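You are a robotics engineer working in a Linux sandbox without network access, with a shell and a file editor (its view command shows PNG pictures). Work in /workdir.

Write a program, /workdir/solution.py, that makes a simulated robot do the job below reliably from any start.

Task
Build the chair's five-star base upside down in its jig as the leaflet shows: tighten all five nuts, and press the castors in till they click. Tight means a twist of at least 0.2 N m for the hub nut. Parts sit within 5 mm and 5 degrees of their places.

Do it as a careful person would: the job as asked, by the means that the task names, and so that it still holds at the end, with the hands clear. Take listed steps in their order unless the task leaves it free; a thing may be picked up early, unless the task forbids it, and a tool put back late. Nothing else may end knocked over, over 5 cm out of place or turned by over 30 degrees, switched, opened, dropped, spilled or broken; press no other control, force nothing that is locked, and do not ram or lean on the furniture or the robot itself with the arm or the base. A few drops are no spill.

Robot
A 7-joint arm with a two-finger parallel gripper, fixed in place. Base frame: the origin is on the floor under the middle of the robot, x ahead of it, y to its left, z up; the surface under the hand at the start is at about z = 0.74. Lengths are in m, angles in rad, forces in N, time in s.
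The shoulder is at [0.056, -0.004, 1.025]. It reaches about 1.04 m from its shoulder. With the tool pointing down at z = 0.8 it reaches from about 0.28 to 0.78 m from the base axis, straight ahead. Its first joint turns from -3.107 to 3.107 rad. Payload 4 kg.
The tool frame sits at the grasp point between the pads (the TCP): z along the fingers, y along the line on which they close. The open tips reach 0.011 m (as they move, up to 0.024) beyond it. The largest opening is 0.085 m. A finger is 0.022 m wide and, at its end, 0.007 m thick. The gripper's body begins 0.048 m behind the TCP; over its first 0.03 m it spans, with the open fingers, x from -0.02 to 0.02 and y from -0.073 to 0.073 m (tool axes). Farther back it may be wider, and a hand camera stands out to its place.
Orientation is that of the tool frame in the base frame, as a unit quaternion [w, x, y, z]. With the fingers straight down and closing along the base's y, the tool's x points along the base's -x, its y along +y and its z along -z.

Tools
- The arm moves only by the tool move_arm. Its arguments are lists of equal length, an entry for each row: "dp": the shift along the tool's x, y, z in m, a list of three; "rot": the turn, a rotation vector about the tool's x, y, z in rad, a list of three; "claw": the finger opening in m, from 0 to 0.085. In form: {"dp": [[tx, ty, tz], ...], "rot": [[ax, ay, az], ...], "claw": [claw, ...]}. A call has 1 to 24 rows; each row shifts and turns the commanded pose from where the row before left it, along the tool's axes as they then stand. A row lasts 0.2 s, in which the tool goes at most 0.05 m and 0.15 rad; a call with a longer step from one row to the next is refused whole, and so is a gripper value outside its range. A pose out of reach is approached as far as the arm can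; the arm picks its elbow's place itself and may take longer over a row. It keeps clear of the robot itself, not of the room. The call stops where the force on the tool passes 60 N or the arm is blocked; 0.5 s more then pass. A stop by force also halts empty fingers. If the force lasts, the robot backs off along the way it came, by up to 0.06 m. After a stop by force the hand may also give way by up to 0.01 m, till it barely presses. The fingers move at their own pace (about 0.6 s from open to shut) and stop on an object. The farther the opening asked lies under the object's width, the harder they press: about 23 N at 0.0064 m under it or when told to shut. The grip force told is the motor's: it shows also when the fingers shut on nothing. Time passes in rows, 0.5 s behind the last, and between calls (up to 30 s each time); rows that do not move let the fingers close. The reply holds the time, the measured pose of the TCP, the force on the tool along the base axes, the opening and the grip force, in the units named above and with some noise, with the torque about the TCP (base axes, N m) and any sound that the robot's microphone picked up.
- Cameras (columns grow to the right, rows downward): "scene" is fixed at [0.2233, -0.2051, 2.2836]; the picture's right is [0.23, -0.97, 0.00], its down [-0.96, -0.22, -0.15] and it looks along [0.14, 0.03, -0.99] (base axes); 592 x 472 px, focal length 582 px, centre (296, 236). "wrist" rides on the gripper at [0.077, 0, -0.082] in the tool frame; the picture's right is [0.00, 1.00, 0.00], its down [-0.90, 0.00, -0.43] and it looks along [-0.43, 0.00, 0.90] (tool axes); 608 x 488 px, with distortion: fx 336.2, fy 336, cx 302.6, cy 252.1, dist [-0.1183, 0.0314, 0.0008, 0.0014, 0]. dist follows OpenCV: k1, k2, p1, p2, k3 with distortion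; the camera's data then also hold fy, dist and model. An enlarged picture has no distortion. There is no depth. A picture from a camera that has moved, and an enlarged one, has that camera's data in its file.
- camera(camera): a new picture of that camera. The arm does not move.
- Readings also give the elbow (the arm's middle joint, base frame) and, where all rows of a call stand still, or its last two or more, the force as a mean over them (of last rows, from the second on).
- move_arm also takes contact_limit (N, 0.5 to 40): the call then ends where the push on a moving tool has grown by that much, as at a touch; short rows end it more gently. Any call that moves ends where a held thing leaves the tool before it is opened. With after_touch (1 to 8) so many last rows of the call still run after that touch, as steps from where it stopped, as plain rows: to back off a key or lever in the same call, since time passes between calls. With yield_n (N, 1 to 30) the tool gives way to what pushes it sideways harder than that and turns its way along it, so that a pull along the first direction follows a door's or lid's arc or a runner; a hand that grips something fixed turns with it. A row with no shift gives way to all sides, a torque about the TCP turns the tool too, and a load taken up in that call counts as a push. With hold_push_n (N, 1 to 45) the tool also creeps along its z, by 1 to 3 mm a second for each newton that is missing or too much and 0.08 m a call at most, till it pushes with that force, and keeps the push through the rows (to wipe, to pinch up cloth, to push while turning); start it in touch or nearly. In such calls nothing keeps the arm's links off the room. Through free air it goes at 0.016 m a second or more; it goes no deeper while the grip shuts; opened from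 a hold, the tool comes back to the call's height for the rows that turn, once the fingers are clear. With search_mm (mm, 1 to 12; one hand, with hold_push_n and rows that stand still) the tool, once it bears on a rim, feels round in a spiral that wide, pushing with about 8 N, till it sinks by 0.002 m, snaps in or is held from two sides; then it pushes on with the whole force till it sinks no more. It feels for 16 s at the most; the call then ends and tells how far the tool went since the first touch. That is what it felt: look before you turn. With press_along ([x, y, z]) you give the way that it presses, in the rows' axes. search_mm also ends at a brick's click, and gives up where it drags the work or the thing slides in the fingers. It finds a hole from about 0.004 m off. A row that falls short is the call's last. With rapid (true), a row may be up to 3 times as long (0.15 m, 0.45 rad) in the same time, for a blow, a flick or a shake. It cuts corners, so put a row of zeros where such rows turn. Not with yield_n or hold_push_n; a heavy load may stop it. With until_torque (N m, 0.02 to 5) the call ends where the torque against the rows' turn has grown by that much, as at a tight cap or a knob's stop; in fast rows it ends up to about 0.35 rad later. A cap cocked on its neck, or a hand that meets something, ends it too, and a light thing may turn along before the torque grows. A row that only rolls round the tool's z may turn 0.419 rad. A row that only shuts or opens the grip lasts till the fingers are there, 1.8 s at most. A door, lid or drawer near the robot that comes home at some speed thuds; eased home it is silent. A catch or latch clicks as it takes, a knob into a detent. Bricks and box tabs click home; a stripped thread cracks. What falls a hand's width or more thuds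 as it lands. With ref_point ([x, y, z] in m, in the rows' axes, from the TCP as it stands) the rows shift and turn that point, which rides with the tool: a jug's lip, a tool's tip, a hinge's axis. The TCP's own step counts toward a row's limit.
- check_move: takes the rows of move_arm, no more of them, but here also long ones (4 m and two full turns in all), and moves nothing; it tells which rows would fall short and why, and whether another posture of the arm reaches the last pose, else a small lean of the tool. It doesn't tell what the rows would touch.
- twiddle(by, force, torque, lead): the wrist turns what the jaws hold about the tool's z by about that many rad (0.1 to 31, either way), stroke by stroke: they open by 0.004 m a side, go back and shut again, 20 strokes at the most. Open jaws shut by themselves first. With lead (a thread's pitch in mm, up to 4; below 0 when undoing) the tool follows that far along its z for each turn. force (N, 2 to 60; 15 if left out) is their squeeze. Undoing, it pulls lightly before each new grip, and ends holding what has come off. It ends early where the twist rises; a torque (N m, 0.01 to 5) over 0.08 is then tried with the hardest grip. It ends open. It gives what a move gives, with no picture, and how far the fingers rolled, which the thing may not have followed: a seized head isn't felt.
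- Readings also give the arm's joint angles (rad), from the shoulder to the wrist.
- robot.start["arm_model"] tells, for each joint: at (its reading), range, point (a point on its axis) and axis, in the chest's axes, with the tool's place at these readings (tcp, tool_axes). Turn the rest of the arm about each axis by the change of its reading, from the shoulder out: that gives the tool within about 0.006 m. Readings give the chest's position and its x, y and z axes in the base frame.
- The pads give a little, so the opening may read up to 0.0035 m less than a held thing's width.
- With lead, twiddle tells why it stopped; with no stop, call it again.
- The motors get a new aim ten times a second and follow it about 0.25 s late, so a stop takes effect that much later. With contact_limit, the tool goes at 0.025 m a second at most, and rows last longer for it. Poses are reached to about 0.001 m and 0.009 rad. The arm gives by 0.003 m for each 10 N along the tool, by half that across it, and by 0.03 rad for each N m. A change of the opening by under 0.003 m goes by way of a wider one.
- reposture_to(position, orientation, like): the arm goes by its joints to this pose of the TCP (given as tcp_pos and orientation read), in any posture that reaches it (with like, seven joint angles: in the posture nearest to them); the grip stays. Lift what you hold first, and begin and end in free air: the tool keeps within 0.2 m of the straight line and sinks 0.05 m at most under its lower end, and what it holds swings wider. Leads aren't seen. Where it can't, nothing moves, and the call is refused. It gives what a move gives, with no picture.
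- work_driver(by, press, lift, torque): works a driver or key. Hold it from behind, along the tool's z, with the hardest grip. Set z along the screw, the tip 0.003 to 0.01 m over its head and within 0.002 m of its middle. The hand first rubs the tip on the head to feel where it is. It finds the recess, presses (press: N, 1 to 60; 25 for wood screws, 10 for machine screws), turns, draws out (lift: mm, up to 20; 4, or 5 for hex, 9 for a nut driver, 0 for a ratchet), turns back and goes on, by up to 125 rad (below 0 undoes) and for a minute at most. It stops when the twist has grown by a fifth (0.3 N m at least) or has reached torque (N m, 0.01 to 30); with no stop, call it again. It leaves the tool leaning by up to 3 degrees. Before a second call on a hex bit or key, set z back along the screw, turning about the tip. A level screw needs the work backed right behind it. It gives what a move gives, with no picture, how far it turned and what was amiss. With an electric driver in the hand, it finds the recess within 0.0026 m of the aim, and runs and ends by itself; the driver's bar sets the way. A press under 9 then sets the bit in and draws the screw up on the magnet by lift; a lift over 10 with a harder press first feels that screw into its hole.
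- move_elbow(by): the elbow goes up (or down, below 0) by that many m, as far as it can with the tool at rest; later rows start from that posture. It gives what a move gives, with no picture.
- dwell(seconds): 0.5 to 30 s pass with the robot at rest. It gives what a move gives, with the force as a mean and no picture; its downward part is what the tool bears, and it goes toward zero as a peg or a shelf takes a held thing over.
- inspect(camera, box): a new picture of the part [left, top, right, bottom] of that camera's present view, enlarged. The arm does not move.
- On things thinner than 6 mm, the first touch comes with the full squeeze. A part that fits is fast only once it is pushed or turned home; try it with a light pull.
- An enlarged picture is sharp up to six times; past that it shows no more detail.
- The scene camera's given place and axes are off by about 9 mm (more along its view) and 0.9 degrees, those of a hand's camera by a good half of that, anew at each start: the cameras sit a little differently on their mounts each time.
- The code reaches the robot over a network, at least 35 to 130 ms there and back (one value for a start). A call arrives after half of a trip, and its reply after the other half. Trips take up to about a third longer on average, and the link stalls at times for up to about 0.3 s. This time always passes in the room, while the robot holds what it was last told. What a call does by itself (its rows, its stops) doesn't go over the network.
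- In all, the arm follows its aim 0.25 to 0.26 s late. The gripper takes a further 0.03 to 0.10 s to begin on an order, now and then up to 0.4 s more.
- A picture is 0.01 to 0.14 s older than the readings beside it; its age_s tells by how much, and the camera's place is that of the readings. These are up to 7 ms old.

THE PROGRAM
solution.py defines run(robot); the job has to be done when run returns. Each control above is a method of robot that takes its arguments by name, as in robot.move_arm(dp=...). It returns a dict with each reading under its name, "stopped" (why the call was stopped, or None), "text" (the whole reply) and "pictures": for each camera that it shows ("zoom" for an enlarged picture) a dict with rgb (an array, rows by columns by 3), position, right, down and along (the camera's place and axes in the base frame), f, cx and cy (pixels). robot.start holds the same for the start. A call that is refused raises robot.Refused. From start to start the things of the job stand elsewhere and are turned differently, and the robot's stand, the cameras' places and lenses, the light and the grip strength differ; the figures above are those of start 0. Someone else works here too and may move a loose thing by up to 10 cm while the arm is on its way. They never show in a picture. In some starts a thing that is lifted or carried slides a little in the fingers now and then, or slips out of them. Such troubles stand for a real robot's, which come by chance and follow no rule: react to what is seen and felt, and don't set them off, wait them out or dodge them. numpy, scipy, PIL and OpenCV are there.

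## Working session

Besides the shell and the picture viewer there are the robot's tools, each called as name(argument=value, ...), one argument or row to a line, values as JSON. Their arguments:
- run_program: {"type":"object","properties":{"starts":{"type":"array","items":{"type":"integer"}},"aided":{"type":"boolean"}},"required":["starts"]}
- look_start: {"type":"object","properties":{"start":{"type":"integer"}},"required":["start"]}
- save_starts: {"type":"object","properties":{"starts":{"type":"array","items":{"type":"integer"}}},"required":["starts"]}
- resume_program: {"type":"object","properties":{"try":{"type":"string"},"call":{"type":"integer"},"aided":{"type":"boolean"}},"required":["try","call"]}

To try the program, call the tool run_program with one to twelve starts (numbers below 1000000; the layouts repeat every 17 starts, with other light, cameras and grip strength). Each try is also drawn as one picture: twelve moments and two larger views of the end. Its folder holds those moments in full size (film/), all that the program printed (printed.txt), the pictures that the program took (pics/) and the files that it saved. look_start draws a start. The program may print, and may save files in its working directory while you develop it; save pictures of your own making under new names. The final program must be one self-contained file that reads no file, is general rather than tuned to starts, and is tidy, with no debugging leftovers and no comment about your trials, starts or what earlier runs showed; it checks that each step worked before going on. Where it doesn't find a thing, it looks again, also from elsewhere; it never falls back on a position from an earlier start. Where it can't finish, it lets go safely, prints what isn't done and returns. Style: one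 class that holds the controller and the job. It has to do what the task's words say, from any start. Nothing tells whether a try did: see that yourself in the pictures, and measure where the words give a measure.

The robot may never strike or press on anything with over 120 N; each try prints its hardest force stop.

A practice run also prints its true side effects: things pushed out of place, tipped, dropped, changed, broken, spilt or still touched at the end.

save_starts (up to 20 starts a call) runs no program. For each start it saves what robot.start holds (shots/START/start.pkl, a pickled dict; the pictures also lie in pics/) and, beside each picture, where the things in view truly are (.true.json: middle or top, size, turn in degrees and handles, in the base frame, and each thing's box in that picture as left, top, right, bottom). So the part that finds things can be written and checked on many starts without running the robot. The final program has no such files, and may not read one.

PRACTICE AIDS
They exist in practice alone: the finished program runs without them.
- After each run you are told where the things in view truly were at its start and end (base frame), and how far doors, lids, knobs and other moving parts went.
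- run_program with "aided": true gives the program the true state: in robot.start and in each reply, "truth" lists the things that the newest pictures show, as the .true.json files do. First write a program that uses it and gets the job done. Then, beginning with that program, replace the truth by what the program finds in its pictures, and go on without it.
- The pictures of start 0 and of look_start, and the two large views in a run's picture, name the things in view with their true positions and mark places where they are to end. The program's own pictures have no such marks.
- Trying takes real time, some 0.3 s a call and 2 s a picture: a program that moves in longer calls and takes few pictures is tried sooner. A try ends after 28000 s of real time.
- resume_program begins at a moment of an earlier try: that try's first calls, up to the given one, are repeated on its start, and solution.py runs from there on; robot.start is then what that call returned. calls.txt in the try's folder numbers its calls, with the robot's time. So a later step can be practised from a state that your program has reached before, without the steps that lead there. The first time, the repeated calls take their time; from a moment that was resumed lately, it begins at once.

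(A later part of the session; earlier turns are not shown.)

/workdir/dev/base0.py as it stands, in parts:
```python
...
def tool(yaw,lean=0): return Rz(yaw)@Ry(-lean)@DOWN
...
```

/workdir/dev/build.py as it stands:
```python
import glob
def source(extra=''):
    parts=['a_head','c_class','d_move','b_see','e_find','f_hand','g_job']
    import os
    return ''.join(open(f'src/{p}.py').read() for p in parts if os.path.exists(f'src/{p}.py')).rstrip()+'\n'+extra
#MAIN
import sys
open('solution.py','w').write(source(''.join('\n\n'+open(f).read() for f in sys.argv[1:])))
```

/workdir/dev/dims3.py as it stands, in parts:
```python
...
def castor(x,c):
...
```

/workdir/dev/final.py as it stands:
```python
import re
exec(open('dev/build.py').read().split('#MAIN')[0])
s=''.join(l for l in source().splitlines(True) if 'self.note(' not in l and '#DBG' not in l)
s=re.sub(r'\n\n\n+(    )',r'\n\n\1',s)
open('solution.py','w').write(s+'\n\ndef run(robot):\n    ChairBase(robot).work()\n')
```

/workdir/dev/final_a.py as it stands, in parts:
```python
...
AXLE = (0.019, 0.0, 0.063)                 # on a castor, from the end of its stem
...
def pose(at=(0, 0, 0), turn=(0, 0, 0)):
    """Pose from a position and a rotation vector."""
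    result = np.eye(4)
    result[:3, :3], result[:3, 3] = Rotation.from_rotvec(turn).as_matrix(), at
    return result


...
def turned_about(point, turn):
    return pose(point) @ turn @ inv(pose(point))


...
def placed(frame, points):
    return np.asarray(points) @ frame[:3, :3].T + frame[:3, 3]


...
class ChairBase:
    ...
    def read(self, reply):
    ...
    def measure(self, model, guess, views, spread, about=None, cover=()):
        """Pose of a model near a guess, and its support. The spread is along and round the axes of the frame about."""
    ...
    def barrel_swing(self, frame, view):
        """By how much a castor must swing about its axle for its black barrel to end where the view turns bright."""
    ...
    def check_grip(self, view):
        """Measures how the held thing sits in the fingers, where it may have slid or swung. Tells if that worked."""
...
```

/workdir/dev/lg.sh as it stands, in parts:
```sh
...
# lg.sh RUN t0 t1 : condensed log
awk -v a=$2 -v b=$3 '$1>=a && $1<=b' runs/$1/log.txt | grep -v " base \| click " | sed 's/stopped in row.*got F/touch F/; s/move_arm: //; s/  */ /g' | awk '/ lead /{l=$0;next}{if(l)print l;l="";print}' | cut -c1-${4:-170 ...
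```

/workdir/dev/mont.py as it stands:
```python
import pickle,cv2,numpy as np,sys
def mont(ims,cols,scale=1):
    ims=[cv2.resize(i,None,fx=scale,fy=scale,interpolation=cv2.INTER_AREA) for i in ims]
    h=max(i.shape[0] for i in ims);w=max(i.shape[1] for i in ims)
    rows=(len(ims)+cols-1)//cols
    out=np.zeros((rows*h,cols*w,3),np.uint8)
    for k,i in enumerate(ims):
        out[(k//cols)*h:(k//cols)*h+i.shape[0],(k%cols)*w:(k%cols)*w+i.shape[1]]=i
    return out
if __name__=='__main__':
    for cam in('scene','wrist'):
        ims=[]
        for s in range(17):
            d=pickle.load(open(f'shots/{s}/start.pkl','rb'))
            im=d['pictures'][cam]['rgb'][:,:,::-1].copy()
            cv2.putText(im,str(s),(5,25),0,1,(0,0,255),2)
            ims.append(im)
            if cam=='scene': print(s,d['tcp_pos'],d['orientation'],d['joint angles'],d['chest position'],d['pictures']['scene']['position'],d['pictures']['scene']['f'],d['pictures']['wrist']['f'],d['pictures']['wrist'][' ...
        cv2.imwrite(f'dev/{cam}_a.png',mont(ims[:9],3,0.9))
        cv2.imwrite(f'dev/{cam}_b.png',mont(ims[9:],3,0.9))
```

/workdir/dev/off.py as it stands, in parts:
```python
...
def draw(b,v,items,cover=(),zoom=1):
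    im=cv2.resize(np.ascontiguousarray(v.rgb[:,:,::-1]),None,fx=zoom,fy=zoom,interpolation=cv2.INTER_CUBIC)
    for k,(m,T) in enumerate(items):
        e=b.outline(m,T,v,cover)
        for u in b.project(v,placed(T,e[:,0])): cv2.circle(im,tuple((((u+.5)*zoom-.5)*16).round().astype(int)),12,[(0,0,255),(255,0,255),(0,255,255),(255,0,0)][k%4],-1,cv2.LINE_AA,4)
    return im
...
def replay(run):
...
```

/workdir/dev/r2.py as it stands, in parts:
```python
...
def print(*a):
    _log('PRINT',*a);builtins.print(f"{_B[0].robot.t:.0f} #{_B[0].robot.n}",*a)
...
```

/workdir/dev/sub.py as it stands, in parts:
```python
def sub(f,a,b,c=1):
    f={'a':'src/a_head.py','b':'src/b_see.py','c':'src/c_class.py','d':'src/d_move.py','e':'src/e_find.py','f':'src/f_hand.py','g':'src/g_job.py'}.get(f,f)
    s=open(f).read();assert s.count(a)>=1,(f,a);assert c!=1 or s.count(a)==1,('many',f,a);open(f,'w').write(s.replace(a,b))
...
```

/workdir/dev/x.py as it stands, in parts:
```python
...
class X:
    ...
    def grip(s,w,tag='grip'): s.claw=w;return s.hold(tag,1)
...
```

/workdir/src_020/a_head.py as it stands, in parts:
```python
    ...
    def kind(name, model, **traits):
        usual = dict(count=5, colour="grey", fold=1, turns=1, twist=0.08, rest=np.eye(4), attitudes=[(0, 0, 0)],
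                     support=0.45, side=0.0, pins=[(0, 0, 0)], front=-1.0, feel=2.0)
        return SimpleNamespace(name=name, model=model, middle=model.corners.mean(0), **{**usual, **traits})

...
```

```bash
cd /workdir; cat dev/off.py; cat dev/t29.py; ls runs/035_start57/pics | head -30 | tr '\n' ' '; grep -n "barrel_swing" -r src dev/t3*.py | cut -c1-160
```

```text
"""offline harness: loads pieces of the program with a fake robot"""
import sys,glob,json,pickle,os,time
sys.path.insert(0,'dev')
from mont import mont
import numpy as np,cv2
np.set_printoptions(precision=4,suppress=True,linewidth=200)
exec(open('dev/build.py').read().split('#MAIN')[0]);exec(compile(source(),'solution','exec'))
_s=pickle.load(open('shots/0/start.pkl','rb'))
class Fake:
    start=_s
    def camera(s,camera): return {'pictures':{'wrist':s.d}}
def draw(b,v,items,cover=(),zoom=1):
    im=cv2.resize(np.ascontiguousarray(v.rgb[:,:,::-1]),None,fx=zoom,fy=zoom,interpolation=cv2.INTER_CUBIC)
    for k,(m,T) in enumerate(items):
        e=b.outline(m,T,v,cover)
        for u in b.project(v,placed(T,e[:,0])): cv2.circle(im,tuple((((u+.5)*zoom-.5)*16).round().astype(int)),12,[(0,0,255),(255,0,255),(0,255,255),(255,0,0)][k%4],-1,cv2.LINE_AA,4)
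    return im
def crop(b,v,items,p,r=70,zoom=2):
    u=((b.project(v,np.array(p))+.5)*zoom).astype(int);im=np.pad(draw(b,v,items,zoom=zoom),((r*zoom,)*2,(r*zoom,)*2,(0,0)))
    u=np.clip(u,0,np.array(im.shape[1::-1])-2*r*zoom)
    return np.ascontiguousarray(im[u[1]:u[1]+2*r*zoom,u[0]:u[0]+2*r*zoom])
def show(T): return np.r_[T[:3,3],tilt(T),yaw(T)]
class Views:
    def __init__(s,b,fs,log): s.b,s.fs,s.log,s.c=b,fs,log,{}
    def __len__(s): return len(s.log)
    def __getitem__(s,i):
        if isinstance(i,slice): return [s[k] for k in range(*i.indices(len(s)))]
        if i not in s.c:
            b=s.b;f=s.fs[i];d=json.load(open(f));d['rgb']=cv2.imread(f[:-4]+'png')[:,:,::-1].copy();b.robot.d=d;b.tool,b.width=s.log[i];v=b.picture();v.rgb=d['rgb'];s.c[i]=v
        return s.c[i]
def restore(b,l):
    K={k.name:k for k in (b.jig,b.fittings,b.rack,b.leaflet)+b.kinds}
    return [thing_of(K[t[0]],t[1],*t[2:]) for t in l]
def replay(run):
    st=pickle.load(open(f'runs/{run}/state.pkl','rb'));b=ChairBase(Fake());b.correction=st['cal'];b.table_tint=st['tint'];b.table=st['jig'][2,3];b.camera_in_tool=st['cam']
    b.note=lambda *a:None
    b.fixed=restore(b,st['fixed']) if 'fixed' in st else [thing_of(b.jig,st['jig']),thing_of(b.fittings,st['jig'])]
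    fs=[f for f in sorted(glob.glob(f'runs/{run}/pics/*.json'),key=lambda f:int(os.path.basename(f).split('_')[0])) if '/000_' not in f and 'true' not in f and 'scene' not in f]
    V=Views(b,fs,st['log'])
    if isinstance(st['desk'],tuple):
        f=b.fixed;b.fixed=[];grid,colour=b.chart(V[:5],"table",0.0);b.fixed=f
        patches = ndimage.label(ndimage.binary_opening(colour > 0.3, iterations=2))[0]
        b.desk = ConvexHull(grid[patches == np.argmax(np.bincount(patches.ravel())[1:]) + 1, :2])
    else: b.desk=ConvexHull(st['desk'])
    return b,V,st
# t29.py RUN call... : held castor and base as fitted at these picture calls
exec(open('dev/off.py').read())
b,V,st=replay(sys.argv[1]);K={k.name:k for k in b.kinds};ims=[]
for c in sys.argv[2:]:
    i=int(np.argmin(abs(np.array(st['calls'])-int(c))));v=V[i];items=[]
    for n in st['notes']:
        if n['pic']==i and n['tag'] in('grip','base','pick','review'): items.append((K[n['kind']].model,v.tool@n['a'] if n['tag']=='grip' else n['a']))
    ims.append(draw(b,v,items,zoom=1.5))
cv2.imwrite('dev/v.png',mont(ims,2,1))
1003_wrist.json 1003_wrist.png 1020_wrist.json 1020_wrist.png 1023_wrist.json 1023_wrist.png 1025_wrist.json 1025_wrist.png 1028_wrist.json 1028_wrist.png 1030_wrist.json 1030_wrist.png 1032_wrist.json 1032_wrist.png 1035_wrist.json 1035_wrist.png 1046_wrist.json 1046_wrist.png 1073_wrist.json 1073_wrist.png 1076_wrist.json 1076_wrist.png 1078_wrist.json 1078_wrist.png 1081_wrist.json 1081_wrist.png 1084_wrist.json 1084_wrist.png 1099_wrist.json 1099_wrist.png src/f_hand.py:210:    def barrel_swing(self, frame, view):
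src/f_hand.py:238:        if kind is self.castor and abs(swing := self.barrel_swing(frame, view)) > 0.07:
dev/t35.py:7:            v=V[n['pic']];frame=v.tool@n['a'];a=b.barrel_swing(frame,v);aim=i+1<len(N) and N[i+1]['tag']=='base'
```

```bash
cd /workdir; export OMP_NUM_THREADS=1 OPENBLAS_NUM_THREADS=1; ls runs/035_start57/pics | grep png | sort -n | tr '\n' ' '; cat dev/t35.py; cat > dev/t36.py <<'E'
exec(open('dev/off.py').read())
b,V,st=replay('035_start57');print(len(V.fs),len(V))
V.fs=V.fs[-len(V):]
ims=[]
for n in st['notes']:
    if n['tag']=='grip':
        v=V[n['pic']];kind=b.castor
        pinch=np.array(AXLE)+(0,-0.0185,0) if v is not None and st['log'][n['pic']][1]<0.051 else AXLE
        b.held=SimpleNamespace(kind=kind,grip=n['b'].copy(),pinch=pinch,cant=0.0)
        sw=b.barrel_swing;rec=[]
        def spy(frame,view):
            a=sw(frame,view);rec.append((frame,a));return a
        b.barrel_swing=spy;b.note=lambda *a:rec.append(a[-1]);b.check_grip(v);del b.barrel_swing
        pivot=v.tool@pose(placed(n['b'],pinch))
        s0=b.measure(kind.model,rec[0][0],[v],(0.003,0.001,0.0006,0.01,0.04,0.04),pivot)[1]
        print(st['calls'][n['pic']],'swing',round(rec[0][1],3),'support before',round(s0,2),'after',round(rec[-1],2),'stem moved',(placed(b.held.grip,(0,0,0))-placed(n['b'],(0,0,0)))*1000)
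        ims.append(draw(b,v,[(kind.model,v.tool@b.held.grip),(kind.model,rec[0][0])],zoom=1.3))
cv2.imwrite('dev/v.png',mont(ims,2,1))
E
python3 dev/t36.py
```

```text
929_wrist.png 931_wrist.png 934_wrist.png 936_wrist.png 938_wrist.png 940_wrist.png 942_wrist.png 946_wrist.png 957_wrist.png 1003_wrist.png 1020_wrist.png 1023_wrist.png 1025_wrist.png 1028_wrist.png 1030_wrist.png 1032_wrist.png 1035_wrist.png 1046_wrist.png 1073_wrist.png 1076_wrist.png 1078_wrist.png 1081_wrist.png 1084_wrist.png 1099_wrist.png 1127_wrist.png 1130_wrist.png exec(open('dev/off.py').read())
ims=[]
for run in sys.argv[1:]:
    b,V,st=replay(run);out=[];N=st['notes']
    for i,n in enumerate(N):
        if n['tag']=='grip' and n['kind']=='castor':
            v=V[n['pic']];frame=v.tool@n['a'];a=b.barrel_swing(frame,v);aim=i+1<len(N) and N[i+1]['tag']=='base'
            out.append((f"{a:.2f}" if abs(a)>.031 else '.')+('' if aim else 's'))
            if abs(a)>.07 and (run!="027_start9" or len(out) in (2,5,15,16,17,30,31,32,33)):
                f2,s=b.measure(b.castor.model,frame@turned_about(AXLE,pose(turn=(0,a,0))),[v],(0.003, 0.001, 0.0006, 0.01, 0.04, .04),v.tool@pose(placed(n['b'],AXLE)))
                ims.append(crop(b,v,[(b.castor.model,frame),(b.castor.model,f2)],placed(frame,(0,0,.03)),r=90,zoom=2));cv2.putText(ims[-1],f"{run} {s:.2f}",(5,350),0,.6,(0,255,255))
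    print(run,*out)
if ims: cv2.imwrite('dev/v.png',mont(ims[:30],5,1))
26 25
27 swing -0.33 support before 0.63 after 0.41 stem moved [  0.7795 -21.1967   1.281 ]
73 swing 0.45 support before 0.42 after 0.47 stem moved [-4.3201 29.086  -2.6562]
115 swing 0.015 support before 0.7 after 0.71 stem moved [-2.1543 -0.2927 -0.1667]
167 swing -0.015 support before 0.73 after 0.72 stem moved [-1.1493  1.445   0.4783]
```

View /workdir/dev/v.png

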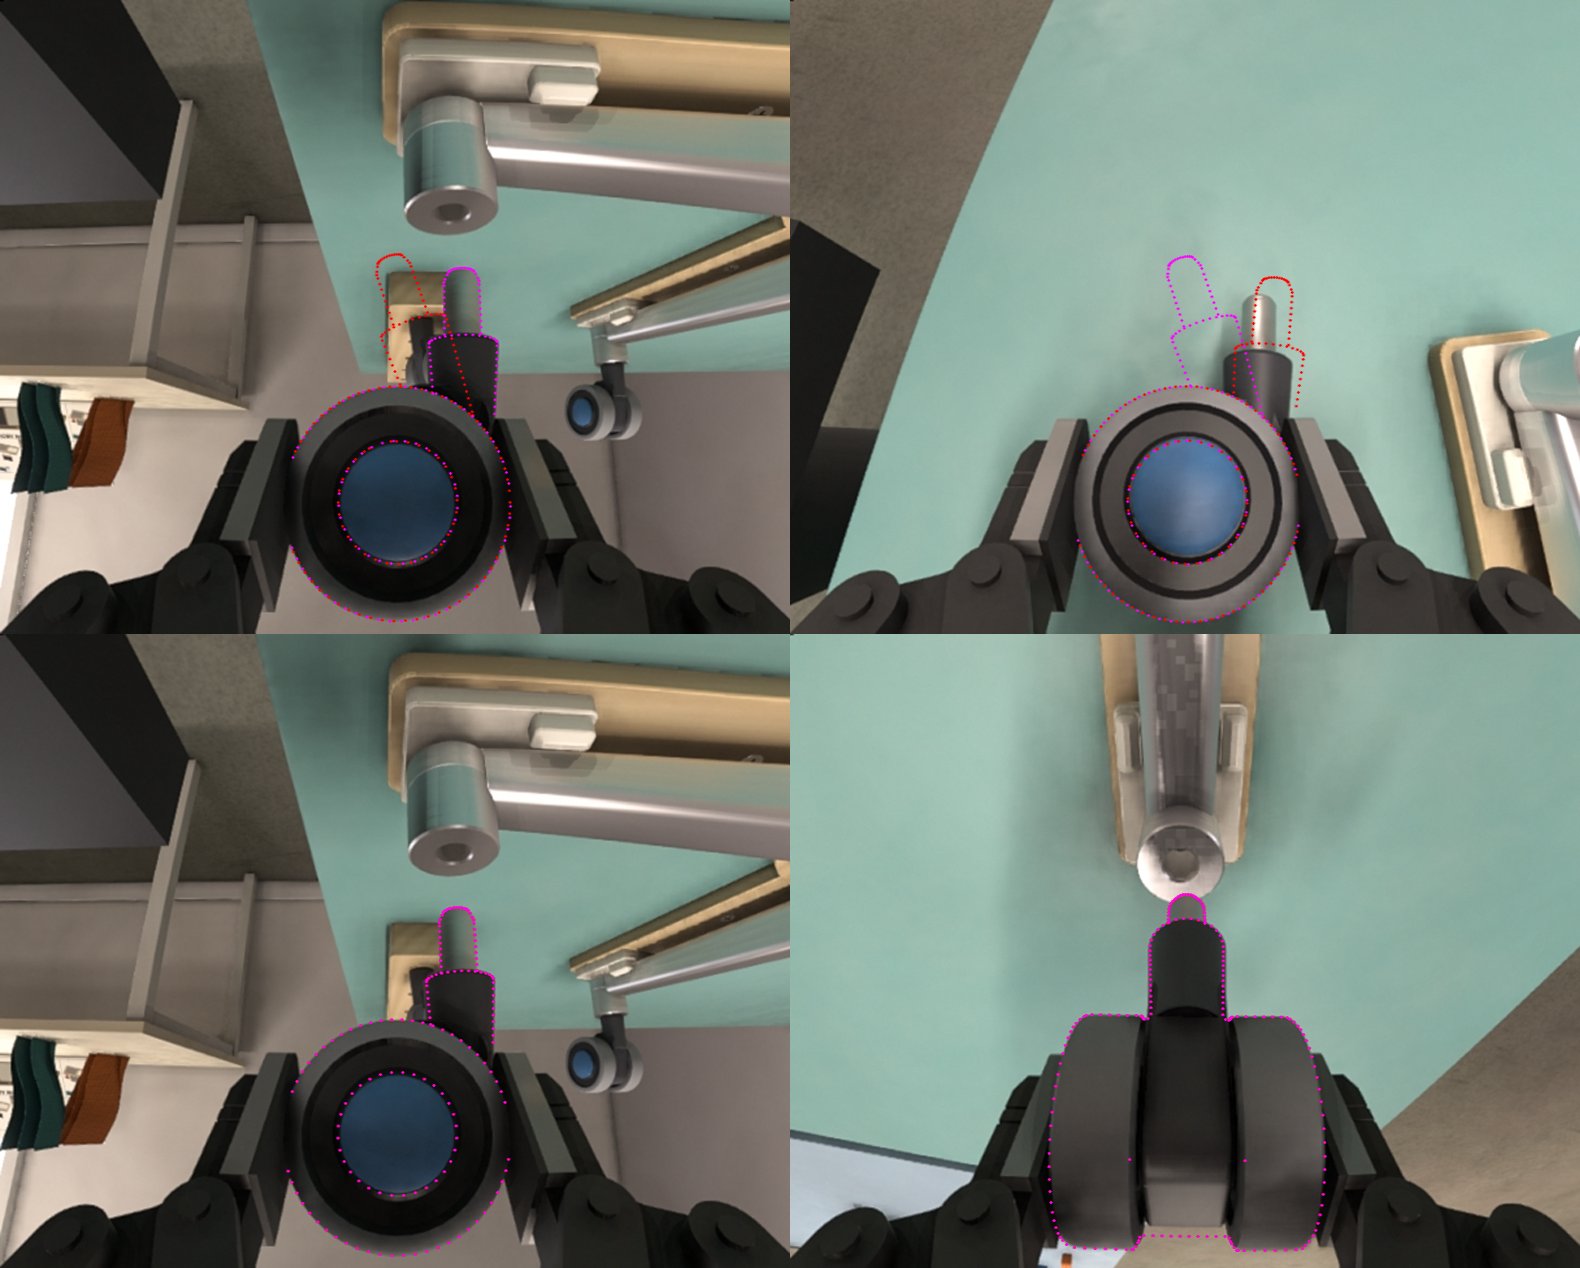

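```bash
cd /workdir; export OMP_NUM_THREADS=1 OPENBLAS_NUM_THREADS=1; cat > dev/t37.py <<'E'
exec(open('dev/off.py').read())
tot=[0,0]
for run in sys.argv[1:]:
    if not os.path.exists(f'runs/{run}/state.pkl'): continue
    try: b,V,st=replay(run)
    except Exception as e: continue
    V.fs=V.fs[-len(V):]
    for n in st['notes']:
        if n['tag']=='grip' and n['kind']=='castor':
            v=V[n['pic']];frame=v.tool@n['a'];axle=abs(n['b'][1,1])>0.9;tot[int(axle)]+=1
            a=b.barrel_swing(frame,v);moved=norm(n['a'][:3,3]-n['b'][:3,3])*1000
            if abs(a)>.07 or moved>6:
                pv=v.tool@pose(placed(n['b'],AXLE));nar=(0.003,0.001,0.0006,0.01,0.04,.04)
                s0=b.measure(b.castor.model,frame,[v],nar,pv)[1];s1=b.measure(b.castor.model,frame@turned_about(AXLE,pose(turn=(0,a,0))),[v],nar,pv)[1];sb=b.measure(b.castor.model,v.tool@n['b'],[v],nar,pv)[1]
                print(run,st['calls'][n['pic']],'axle' if axle else 'TREAD',f'moved {moved:.0f} mm swing {a:.2f} support expected {sb:.2f} taken {s0:.2f} swung {s1:.2f}',flush=True)
print('tread, axle grips',tot)
E
R=$(ls runs | grep -E '^0(2[6-9]|3[0-24-5])_'); A=$(echo "$R" | awk 'NR%2'); B=$(echo "$R" | awk 'NR%2==0'); (timeout 500 python3 dev/t37.py $A > dev/o1.txt 2>&1 & timeout 500 python3 dev/t37.py $B > dev/o2.txt 2>&1; wait); cat dev/o1.txt dev/o2.txt | cut -c1-130 | head -90
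```

```text
027_start9 361 axle moved 12 mm swing -0.29 support expected 0.40 taken 0.73 swung 0.73
027_start9 380 axle moved 1 mm swing -0.29 support expected 0.70 taken 0.69 swung 0.73
027_start9 399 axle moved 2 mm swing -0.29 support expected 0.74 taken 0.75 swung 0.74
027_start9 413 axle moved 1 mm swing -0.16 support expected 0.70 taken 0.70 swung 0.73
027_start9 431 axle moved 0 mm swing -0.16 support expected 0.69 taken 0.70 swung 0.72
027_start9 440 axle moved 2 mm swing -0.20 support expected 0.76 taken 0.76 swung 0.71
027_start9 447 axle moved 0 mm swing -0.18 support expected 0.72 taken 0.72 swung 0.75
027_start9 461 axle moved 1 mm swing -0.18 support expected 0.73 taken 0.74 swung 0.72
027_start9 478 axle moved 1 mm swing -0.16 support expected 0.72 taken 0.73 swung 0.72
027_start9 497 axle moved 3 mm swing -0.20 support expected 0.72 taken 0.76 swung 0.72
027_start9 508 axle moved 0 mm swing -0.18 support expected 0.71 taken 0.71 swung 0.73
027_start9 524 axle moved 1 mm swing -0.18 support expected 0.72 taken 0.71 swung 0.74
027_start9 543 axle moved 1 mm swing -0.18 support expected 0.72 taken 0.73 swung 0.74
027_start9 941 axle moved 21 mm swing -0.32 support expected 0.23 taken 0.39 swung 0.30
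031_start27 761 axle moved 13 mm swing -0.27 support expected 0.42 taken 0.78 swung 0.70
031_start27 799 axle moved 2 mm swing -0.45 support expected 0.11 taken 0.13 swung 0.18
032_start42 767 axle moved 11 mm swing -0.01 support expected 0.41 taken 0.70 swung 0.71
032_start48 575 axle moved 10 mm swing -0.03 support expected 0.43 taken 0.75 swung 0.74
032_start50 754 axle moved 28 mm swing 0.00 support expected 0.28 taken 0.60 swung 0.61
tread, axle grips [2, 124]
028_start9 20 axle moved 2 mm swing -0.07 support expected 0.58 taken 0.58 swung 0.58
029_start14 818 axle moved 7 mm swing -0.01 support expected 0.34 taken 0.66 swung 0.66
029_start16 757 axle moved 10 mm swing -0.04 support expected 0.32 taken 0.69 swung 0.65
031_start24 839 axle moved 26 mm swing 0.41 support expected 0.27 taken 0.58 swung 0.75
031_start24 889 axle moved 0 mm swing 0.41 support expected 0.59 taken 0.59 swung 0.76
031_start24 974 axle moved 28 mm swing 0.20 support expected 0.33 taken 0.60 swung 0.67
031_start24 1000 axle moved 3 mm swing 0.23 support expected 0.62 taken 0.62 swung 0.74
032_start43 682 axle moved 7 mm swing -0.01 support expected 0.39 taken 0.68 swung 0.69
032_start43 772 axle moved 8 mm swing -0.01 support expected 0.40 taken 0.66 swung 0.66
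032_start43 814 axle moved 7 mm swing -0.01 support expected 0.44 taken 0.75 swung 0.75
032_start47 655 axle moved 7 mm swing 0.00 support expected 0.26 taken 0.67 swung 0.68
035_start57 27 TREAD moved 21 mm swing 0.00 support expected 0.63 taken 0.41 swung 0.41
035_start57 73 TREAD moved 17 mm swing 0.30 support expected 0.42 taken 0.47 swung 0.47
tread, axle grips [5, 99]
```

```bash
cd /workdir; export OMP_NUM_THREADS=1 OPENBLAS_NUM_THREADS=1; cp -r src src_033; python3 - <<'E'
exec(open('dev/sub.py').read())
sub('f','''        if kind is self.castor and abs(swing := self.barrel_swing(frame, view)) > 0.07:
            guess = frame @ turned_about(AXLE, pose(turn=(0, swing, 0)))
            frame, support = self.measure(kind.model, guess, [view], narrow, pivot)
''','''        free_to_swing = kind is self.castor and abs(held.grip[1, 1]) > 0.9
        if free_to_swing and abs(swing := self.barrel_swing(frame, view)) > 0.07:
            guess = frame @ turned_about(AXLE, pose(turn=(0, swing, 0)))
            swung = self.measure(kind.model, guess, [view], narrow, pivot)
            if swung[1] > support - 0.15:
                frame, support = swung
''')
E
diff src/f_hand.py src_033/f_hand.py
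cat > dev/t38.py <<'E'
exec(open('dev/off.py').read())
for run,calls in (('035_start57',(27,115,167)),('031_start24',(839,974)),('031_start27',(761,)),('027_start9',(361,413)),('032_start50',(754,))):
    b,V,st=replay(run);V.fs=V.fs[-len(V):]
    for n in st['notes']:
        if n['tag']=='grip' and st['calls'][n['pic']] in calls:
            v=V[n['pic']];tread=abs(n['b'][1,1])<.9
            b.held=SimpleNamespace(kind=b.castor,grip=n['b'].copy(),pinch=np.array(AXLE)-(0,0.0185*tread,0),cant=0.0);rec=[];b.note=lambda *a:rec.append(a[-1])
            ok=b.check_grip(v)
            print(run,st['calls'][n['pic']],'tread' if tread else 'axle',ok,f'support {rec[-1]:.2f}','stem moved',((b.held.grip-n['b'])[:3,3]*1000).round(1),'swing left',round(b.barrel_swing(v.tool@b.held.grip,v),2))
E
python3 dev/t38.py; python3 dev/res57.py 600; python3 -c "import solution"; rm -f log.txt
```

```text
238,239c238
<         free_to_swing = kind is self.castor and abs(held.grip[1, 1]) > 0.9
<         if free_to_swing and abs(swing := self.barrel_swing(frame, view)) > 0.07:
---
>         if kind is self.castor and abs(swing := self.barrel_swing(frame, view)) > 0.07:
241,243c240
<             swung = self.measure(kind.model, guess, [view], narrow, pivot)
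<             if swung[1] > support - 0.15:
<                 frame, support = swung
---
>             frame, support = self.measure(kind.model, guess, [view], narrow, pivot)
035_start57 27 tread True support 0.64 stem moved [-2.6  0.4 -0.2] swing left -0.33
035_start57 115 tread True support 0.71 stem moved [-2.2 -0.3 -0.2] swing left 0.02
035_start57 167 axle True support 0.72 stem moved [-1.1  1.4  0.5] swing left -0.01
031_start24 839 axle True support 0.74 stem moved [36.8  0.8 -2.8] swing left 0.0
031_start24 974 axle True support 0.66 stem moved [20.7  0.3 17.2] swing left -0.01
031_start27 761 axle True support 0.71 stem moved [-0.6 -0.3  4.3] swing left -0.01
027_start9 361 axle True support 0.72 stem moved [-2.4 -0.6  6.3] swing left -0.01
027_start9 413 axle True support 0.73 stem moved [-7.3 -0.8  4.9] swing left -0.01
032_start50 754 axle True support 0.60 stem moved [23.  -2.8 16. ] swing left -0.01
```

resume_program(
  try="033_start57",
  call=864,
)

```text
start 57: the program ran to its end; ended at 2475 s after 131 calls; force stops 0; side effects: none; picture: runs/036_start57/film.png
truly, at the start (base frame, m): base hub middle [0.781, -0.45, 0.769], turned -66.0 degrees; clamp plate middle [0.52, -0.483, 0.751], turned -75.0 degrees; chair leg middle [0.36, 0.404, 0.759], turned 88.0 degrees; chair leg middle [0.444, 0.373, 0.759], turned 100.0 degrees; chair leg middle [0.53, 0.393, 0.759], turned 84.0 degrees; chair leg middle [0.611, 0.305, 0.759], turned 80.0 degrees; chair leg middle [0.807, 0.378, 0.759], turned 63.0 degrees; hub nut middle [0.373, 0.142, 0.747], turned -89.0 degrees; twin castor middle [0.33, -0.267, 0.791], turned -5.0 degrees; hub nut middle [0.356, 0.071, 0.747], turned -78.0 degrees; twin castor middle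 [0.33, -0.345, 0.791], turned 0.0 degrees; hub nut middle [0.278, 0.106, 0.747], turned -91.0 degrees; twin castor middle [0.33, -0.423, 0.791], turned 5.0 degrees; hub nut middle [0.346, 0.241, 0.747], turned -100.0 degrees; twin castor middle [0.33, -0.507, 0.791], turned -5.0 degrees; hub nut middle [0.294, 0.198, 0.747], turned -94.0 degrees
truly, at the end (base frame, m): base hub middle [0.581, -0.055, 0.782], turned 54.0 degrees; clamp plate middle [0.573, -0.058, 0.803], turned -18.0 degrees; chair leg middle [0.407, -0.051, 0.779], turned 180.0 degrees; chair leg middle [0.524, 0.109, 0.779], turned 108.0 degrees; chair leg middle [0.523, -0.211, 0.779], turned -108.0 degrees; chair leg middle [0.712, 0.048, 0.779], turned 36.0 degrees; chair leg middle [0.71, -0.15, 0.779], turned -36.0 degrees; hub nut middle [0.509, -0.051, 0.805], turned -120.0 degrees; twin castor middle [0.487, 0.222, 0.821], turned 109.0 degrees; hub nut middle [0.555, 0.012, 0.805], turned -113.0 degrees; twin castor middle [0.288, -0.051, 0.821], turned -179.0 degrees; hub nut middle [0.555, -0.113, 0.805], turned 165.0 degrees; twin castor middle [0.485, -0.323, 0.821], turned -108.0 degrees; hub nut middle [0.629, -0.012, 0.805], turned -149.0 degrees; twin castor middle [0.807, 0.118, 0.821], turned 36.0 degrees; hub nut middle [0.628, -0.09, 0.805], turned 174.0 degrees
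2347 #70 castor: the castor slipped out of the fingers
2475 #131 end
```

```bash
cd /workdir; python3 dev/final.py; cp solution.py dev/final_b.py; diff dev/final_a.py solution.py; awk 'length>120' solution.py | wc -l; python3 -c "import solution; print('imports')"; grep -v " base " runs/036_start57/log.txt | sed 's/stopped in row.*got F/touch F/; s/move_arm: //; s/  */ /g' | cut -c1-175 | awk '/ lead /{l=$0;next}{if(l)print l;l="";print}' | head -60
```

```text
1354c1354,1355
<         if kind is self.castor and abs(swing := self.barrel_swing(frame, view)) > 0.07:
---
>         free_to_swing = kind is self.castor and abs(held.grip[1, 1]) > 0.9
>         if free_to_swing and abs(swing := self.barrel_swing(frame, view)) > 0.07:
1356c1357,1359
<             frame, support = self.measure(kind.model, guess, [view], narrow, pivot)
---
>             swung = self.measure(kind.model, guess, [view], narrow, pivot)
>             if swung[1] > support - 0.15:
>                 frame, support = swung
0
imports
 2231.5 #13 locate castor d [-49.8 35.3 1.5] r [-1.003 1.472 -1.471] 0.73 w 0.0853 at [ 0.433 -0.127 0.767] tilt 90 yaw -111 att 3 TRUTH None None None
 2266.3 #16 pick castor d [-0.6 -0.2 0. ] r [-0. -0.016 0. ] 0.71 w 0.0663 
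 2266.3 #16 PLAN castor at [ 0.433 -0.127 0.767] att 3 cost 1.18 place 2 pinch [ 0.019 -0.018 0.063] lean 0.72 -> att 0 at [ 0.289 -0.051 0.821] lean 0.85
 2285.2 #29 grip castor d [-2.7 0.9 -0.3] r [-0.004 0.003 0.025] 0.63 w 0.0495 
 2302.8 #41 lead castor d [-0.2 -0. 17.3] r [-0.002 -0.006 0.002] 1.04 w 0.0495 
 2305.7 #43 click castor d [0.1 0.1 6.2] r [-0.005 0.001 0. ] -1.4 w 0.0495 
 2307.0 #44 click castor d [-0.2 0.1 4.2] r [-0.007 -0.003 -0. ] -1.07 w 0.0495 
 2308.2 #45 click castor d [-0.1 -0. 3.1] r [-0.007 -0.003 -0. ] -1.4 w 0.0495 
 2309.5 #46 click castor d [-0.1 -0. 3.1] r [-0.007 -0.003 -0. ] -1.32 w 0.0495 
 2310.7 #47 click castor d [-0.1 0. 2.9] r [-0.007 0.002 0.002] -0.89 w 0.0495 
 2311.9 #48 click castor d [-0. 0. 1.7] r [-0.005 -0.003 0.002] 1.3 w 0.0495 
 2313.2 #49 heard snap stopped None F [3.1, -0.7, 4.8] at [0.2858, -0.0277, 0.8426] q [0.815, 0.654, 0.119, 2.334, 0.703, 0.908, 0.253]
 2313.2 #49 click castor d [-0.1 -0.1 0.6] r [-0.005 -0.01 -0.002] 4.35 w 0.0495 
 2326.5 #56 review castor d [-0.5 0.5 1.1] r [-0.002 -0.012 0.006] 0.79 w 0.0670 
 2331.1 #58 pick castor d [ 0.8 -0.4 0. ] r [ 0.015 0. -0.297] 0.67 w 0.0670 
 2333.3 #60 pick castor d [-0. -0.1 0. ] r [ 0. -0. -0.] 0.66 w 0.0670 
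 2333.3 #60 PLAN castor at [ 0.328 -0.272 0.792] att 0 cost 0.03 place 1 pinch [0.019 0. 0.063] lean 0.18 -> att 0 at [0.487 0.224 0.821] lean 0.23
 2347.4 #70 heard None stopped stopped in row 7: the held thing left the tool; the commanded pose is now the measured one F [-0.4, -1.2, -0.2] at [0.3655, -0.2153, 0.8533] q [
 2347.4 #70 PRINT castor: the castor slipped out of the fingers
 2377.3 #86 locate castor d [ 46. -0.6 -13.1] r [-0.283 0.071 2.917] 0.72 w 0.0847 at [ 0.296 -0.26 0.792] tilt 11 yaw 168 att 0 TRUTH None None None
 2415.1 #91 pick castor d [ 0.2 -0.1 -0. ] r [-0.001 0. 0.005] 0.57 w 0.0657 
 2415.1 #91 PLAN castor at [ 0.296 -0.26 0.792] att 0 cost 0.00 place 1 pinch [0.019 0. 0.063] lean 0.03 -> att 0 at [0.487 0.224 0.821] lean 0.20
 2435.6 #106 grip castor d [-7.9 1.4 3.2] r [-0.005 -0.133 0.006] 0.72 w 0.0522 
 2450.6 #117 lead castor d [-0.2 0. 20.6] r [ 0.003 0.007 -0.004] 2.9 w 0.0522 
 2455.3 #118 SEARCH t: 2455.3 | tcp_pos: [0.4866, 0.2219, 0.8474] | orientation: [-0.035, 0.812, -0.581, -0.041] | force: [0.7, -0.7, 1.2] | mean force: [0.63, -1.51, -0.17] |
 2455.3 #118 heard None stopped stopped in row 3: it sank and bears again, or is held from two sides; the commanded pose is now the measured one F [0.7, -0.7, 1.2] at [0.4866,
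 2455.3 #118 search castor d [-0. -0.5 2.5] r [-0.003 -0.044 0.004] 1.05 w 0.0522 
 2456.7 #119 click castor d [-0. 0.1 2.6] r [-0.002 -0.045 0.004] 0.46 w 0.0522 
 2458.0 #120 click castor d [0. 0. 2.4] r [-0.006 -0.043 0.006] 1.98 w 0.0522 
 2459.2 #121 heard snap stopped None F [0.3, 2.6, 2.4] at [0.4861, 0.2232, 0.846] q [0.677, 0.639, 0.407, 1.71, -0.452, 0.874, -1.288]
 2459.2 #121 click castor d [-0.4 0.9 1.2] r [-0.002 -0.038 0.005] 2.77 w 0.0522 
 2471.2 #128 review castor d [-0.8 -1.3 1. ] r [ 0.013 -0.005 0.006] 0.77 w 0.0662 
 2475.1 #131 PRINT end
```

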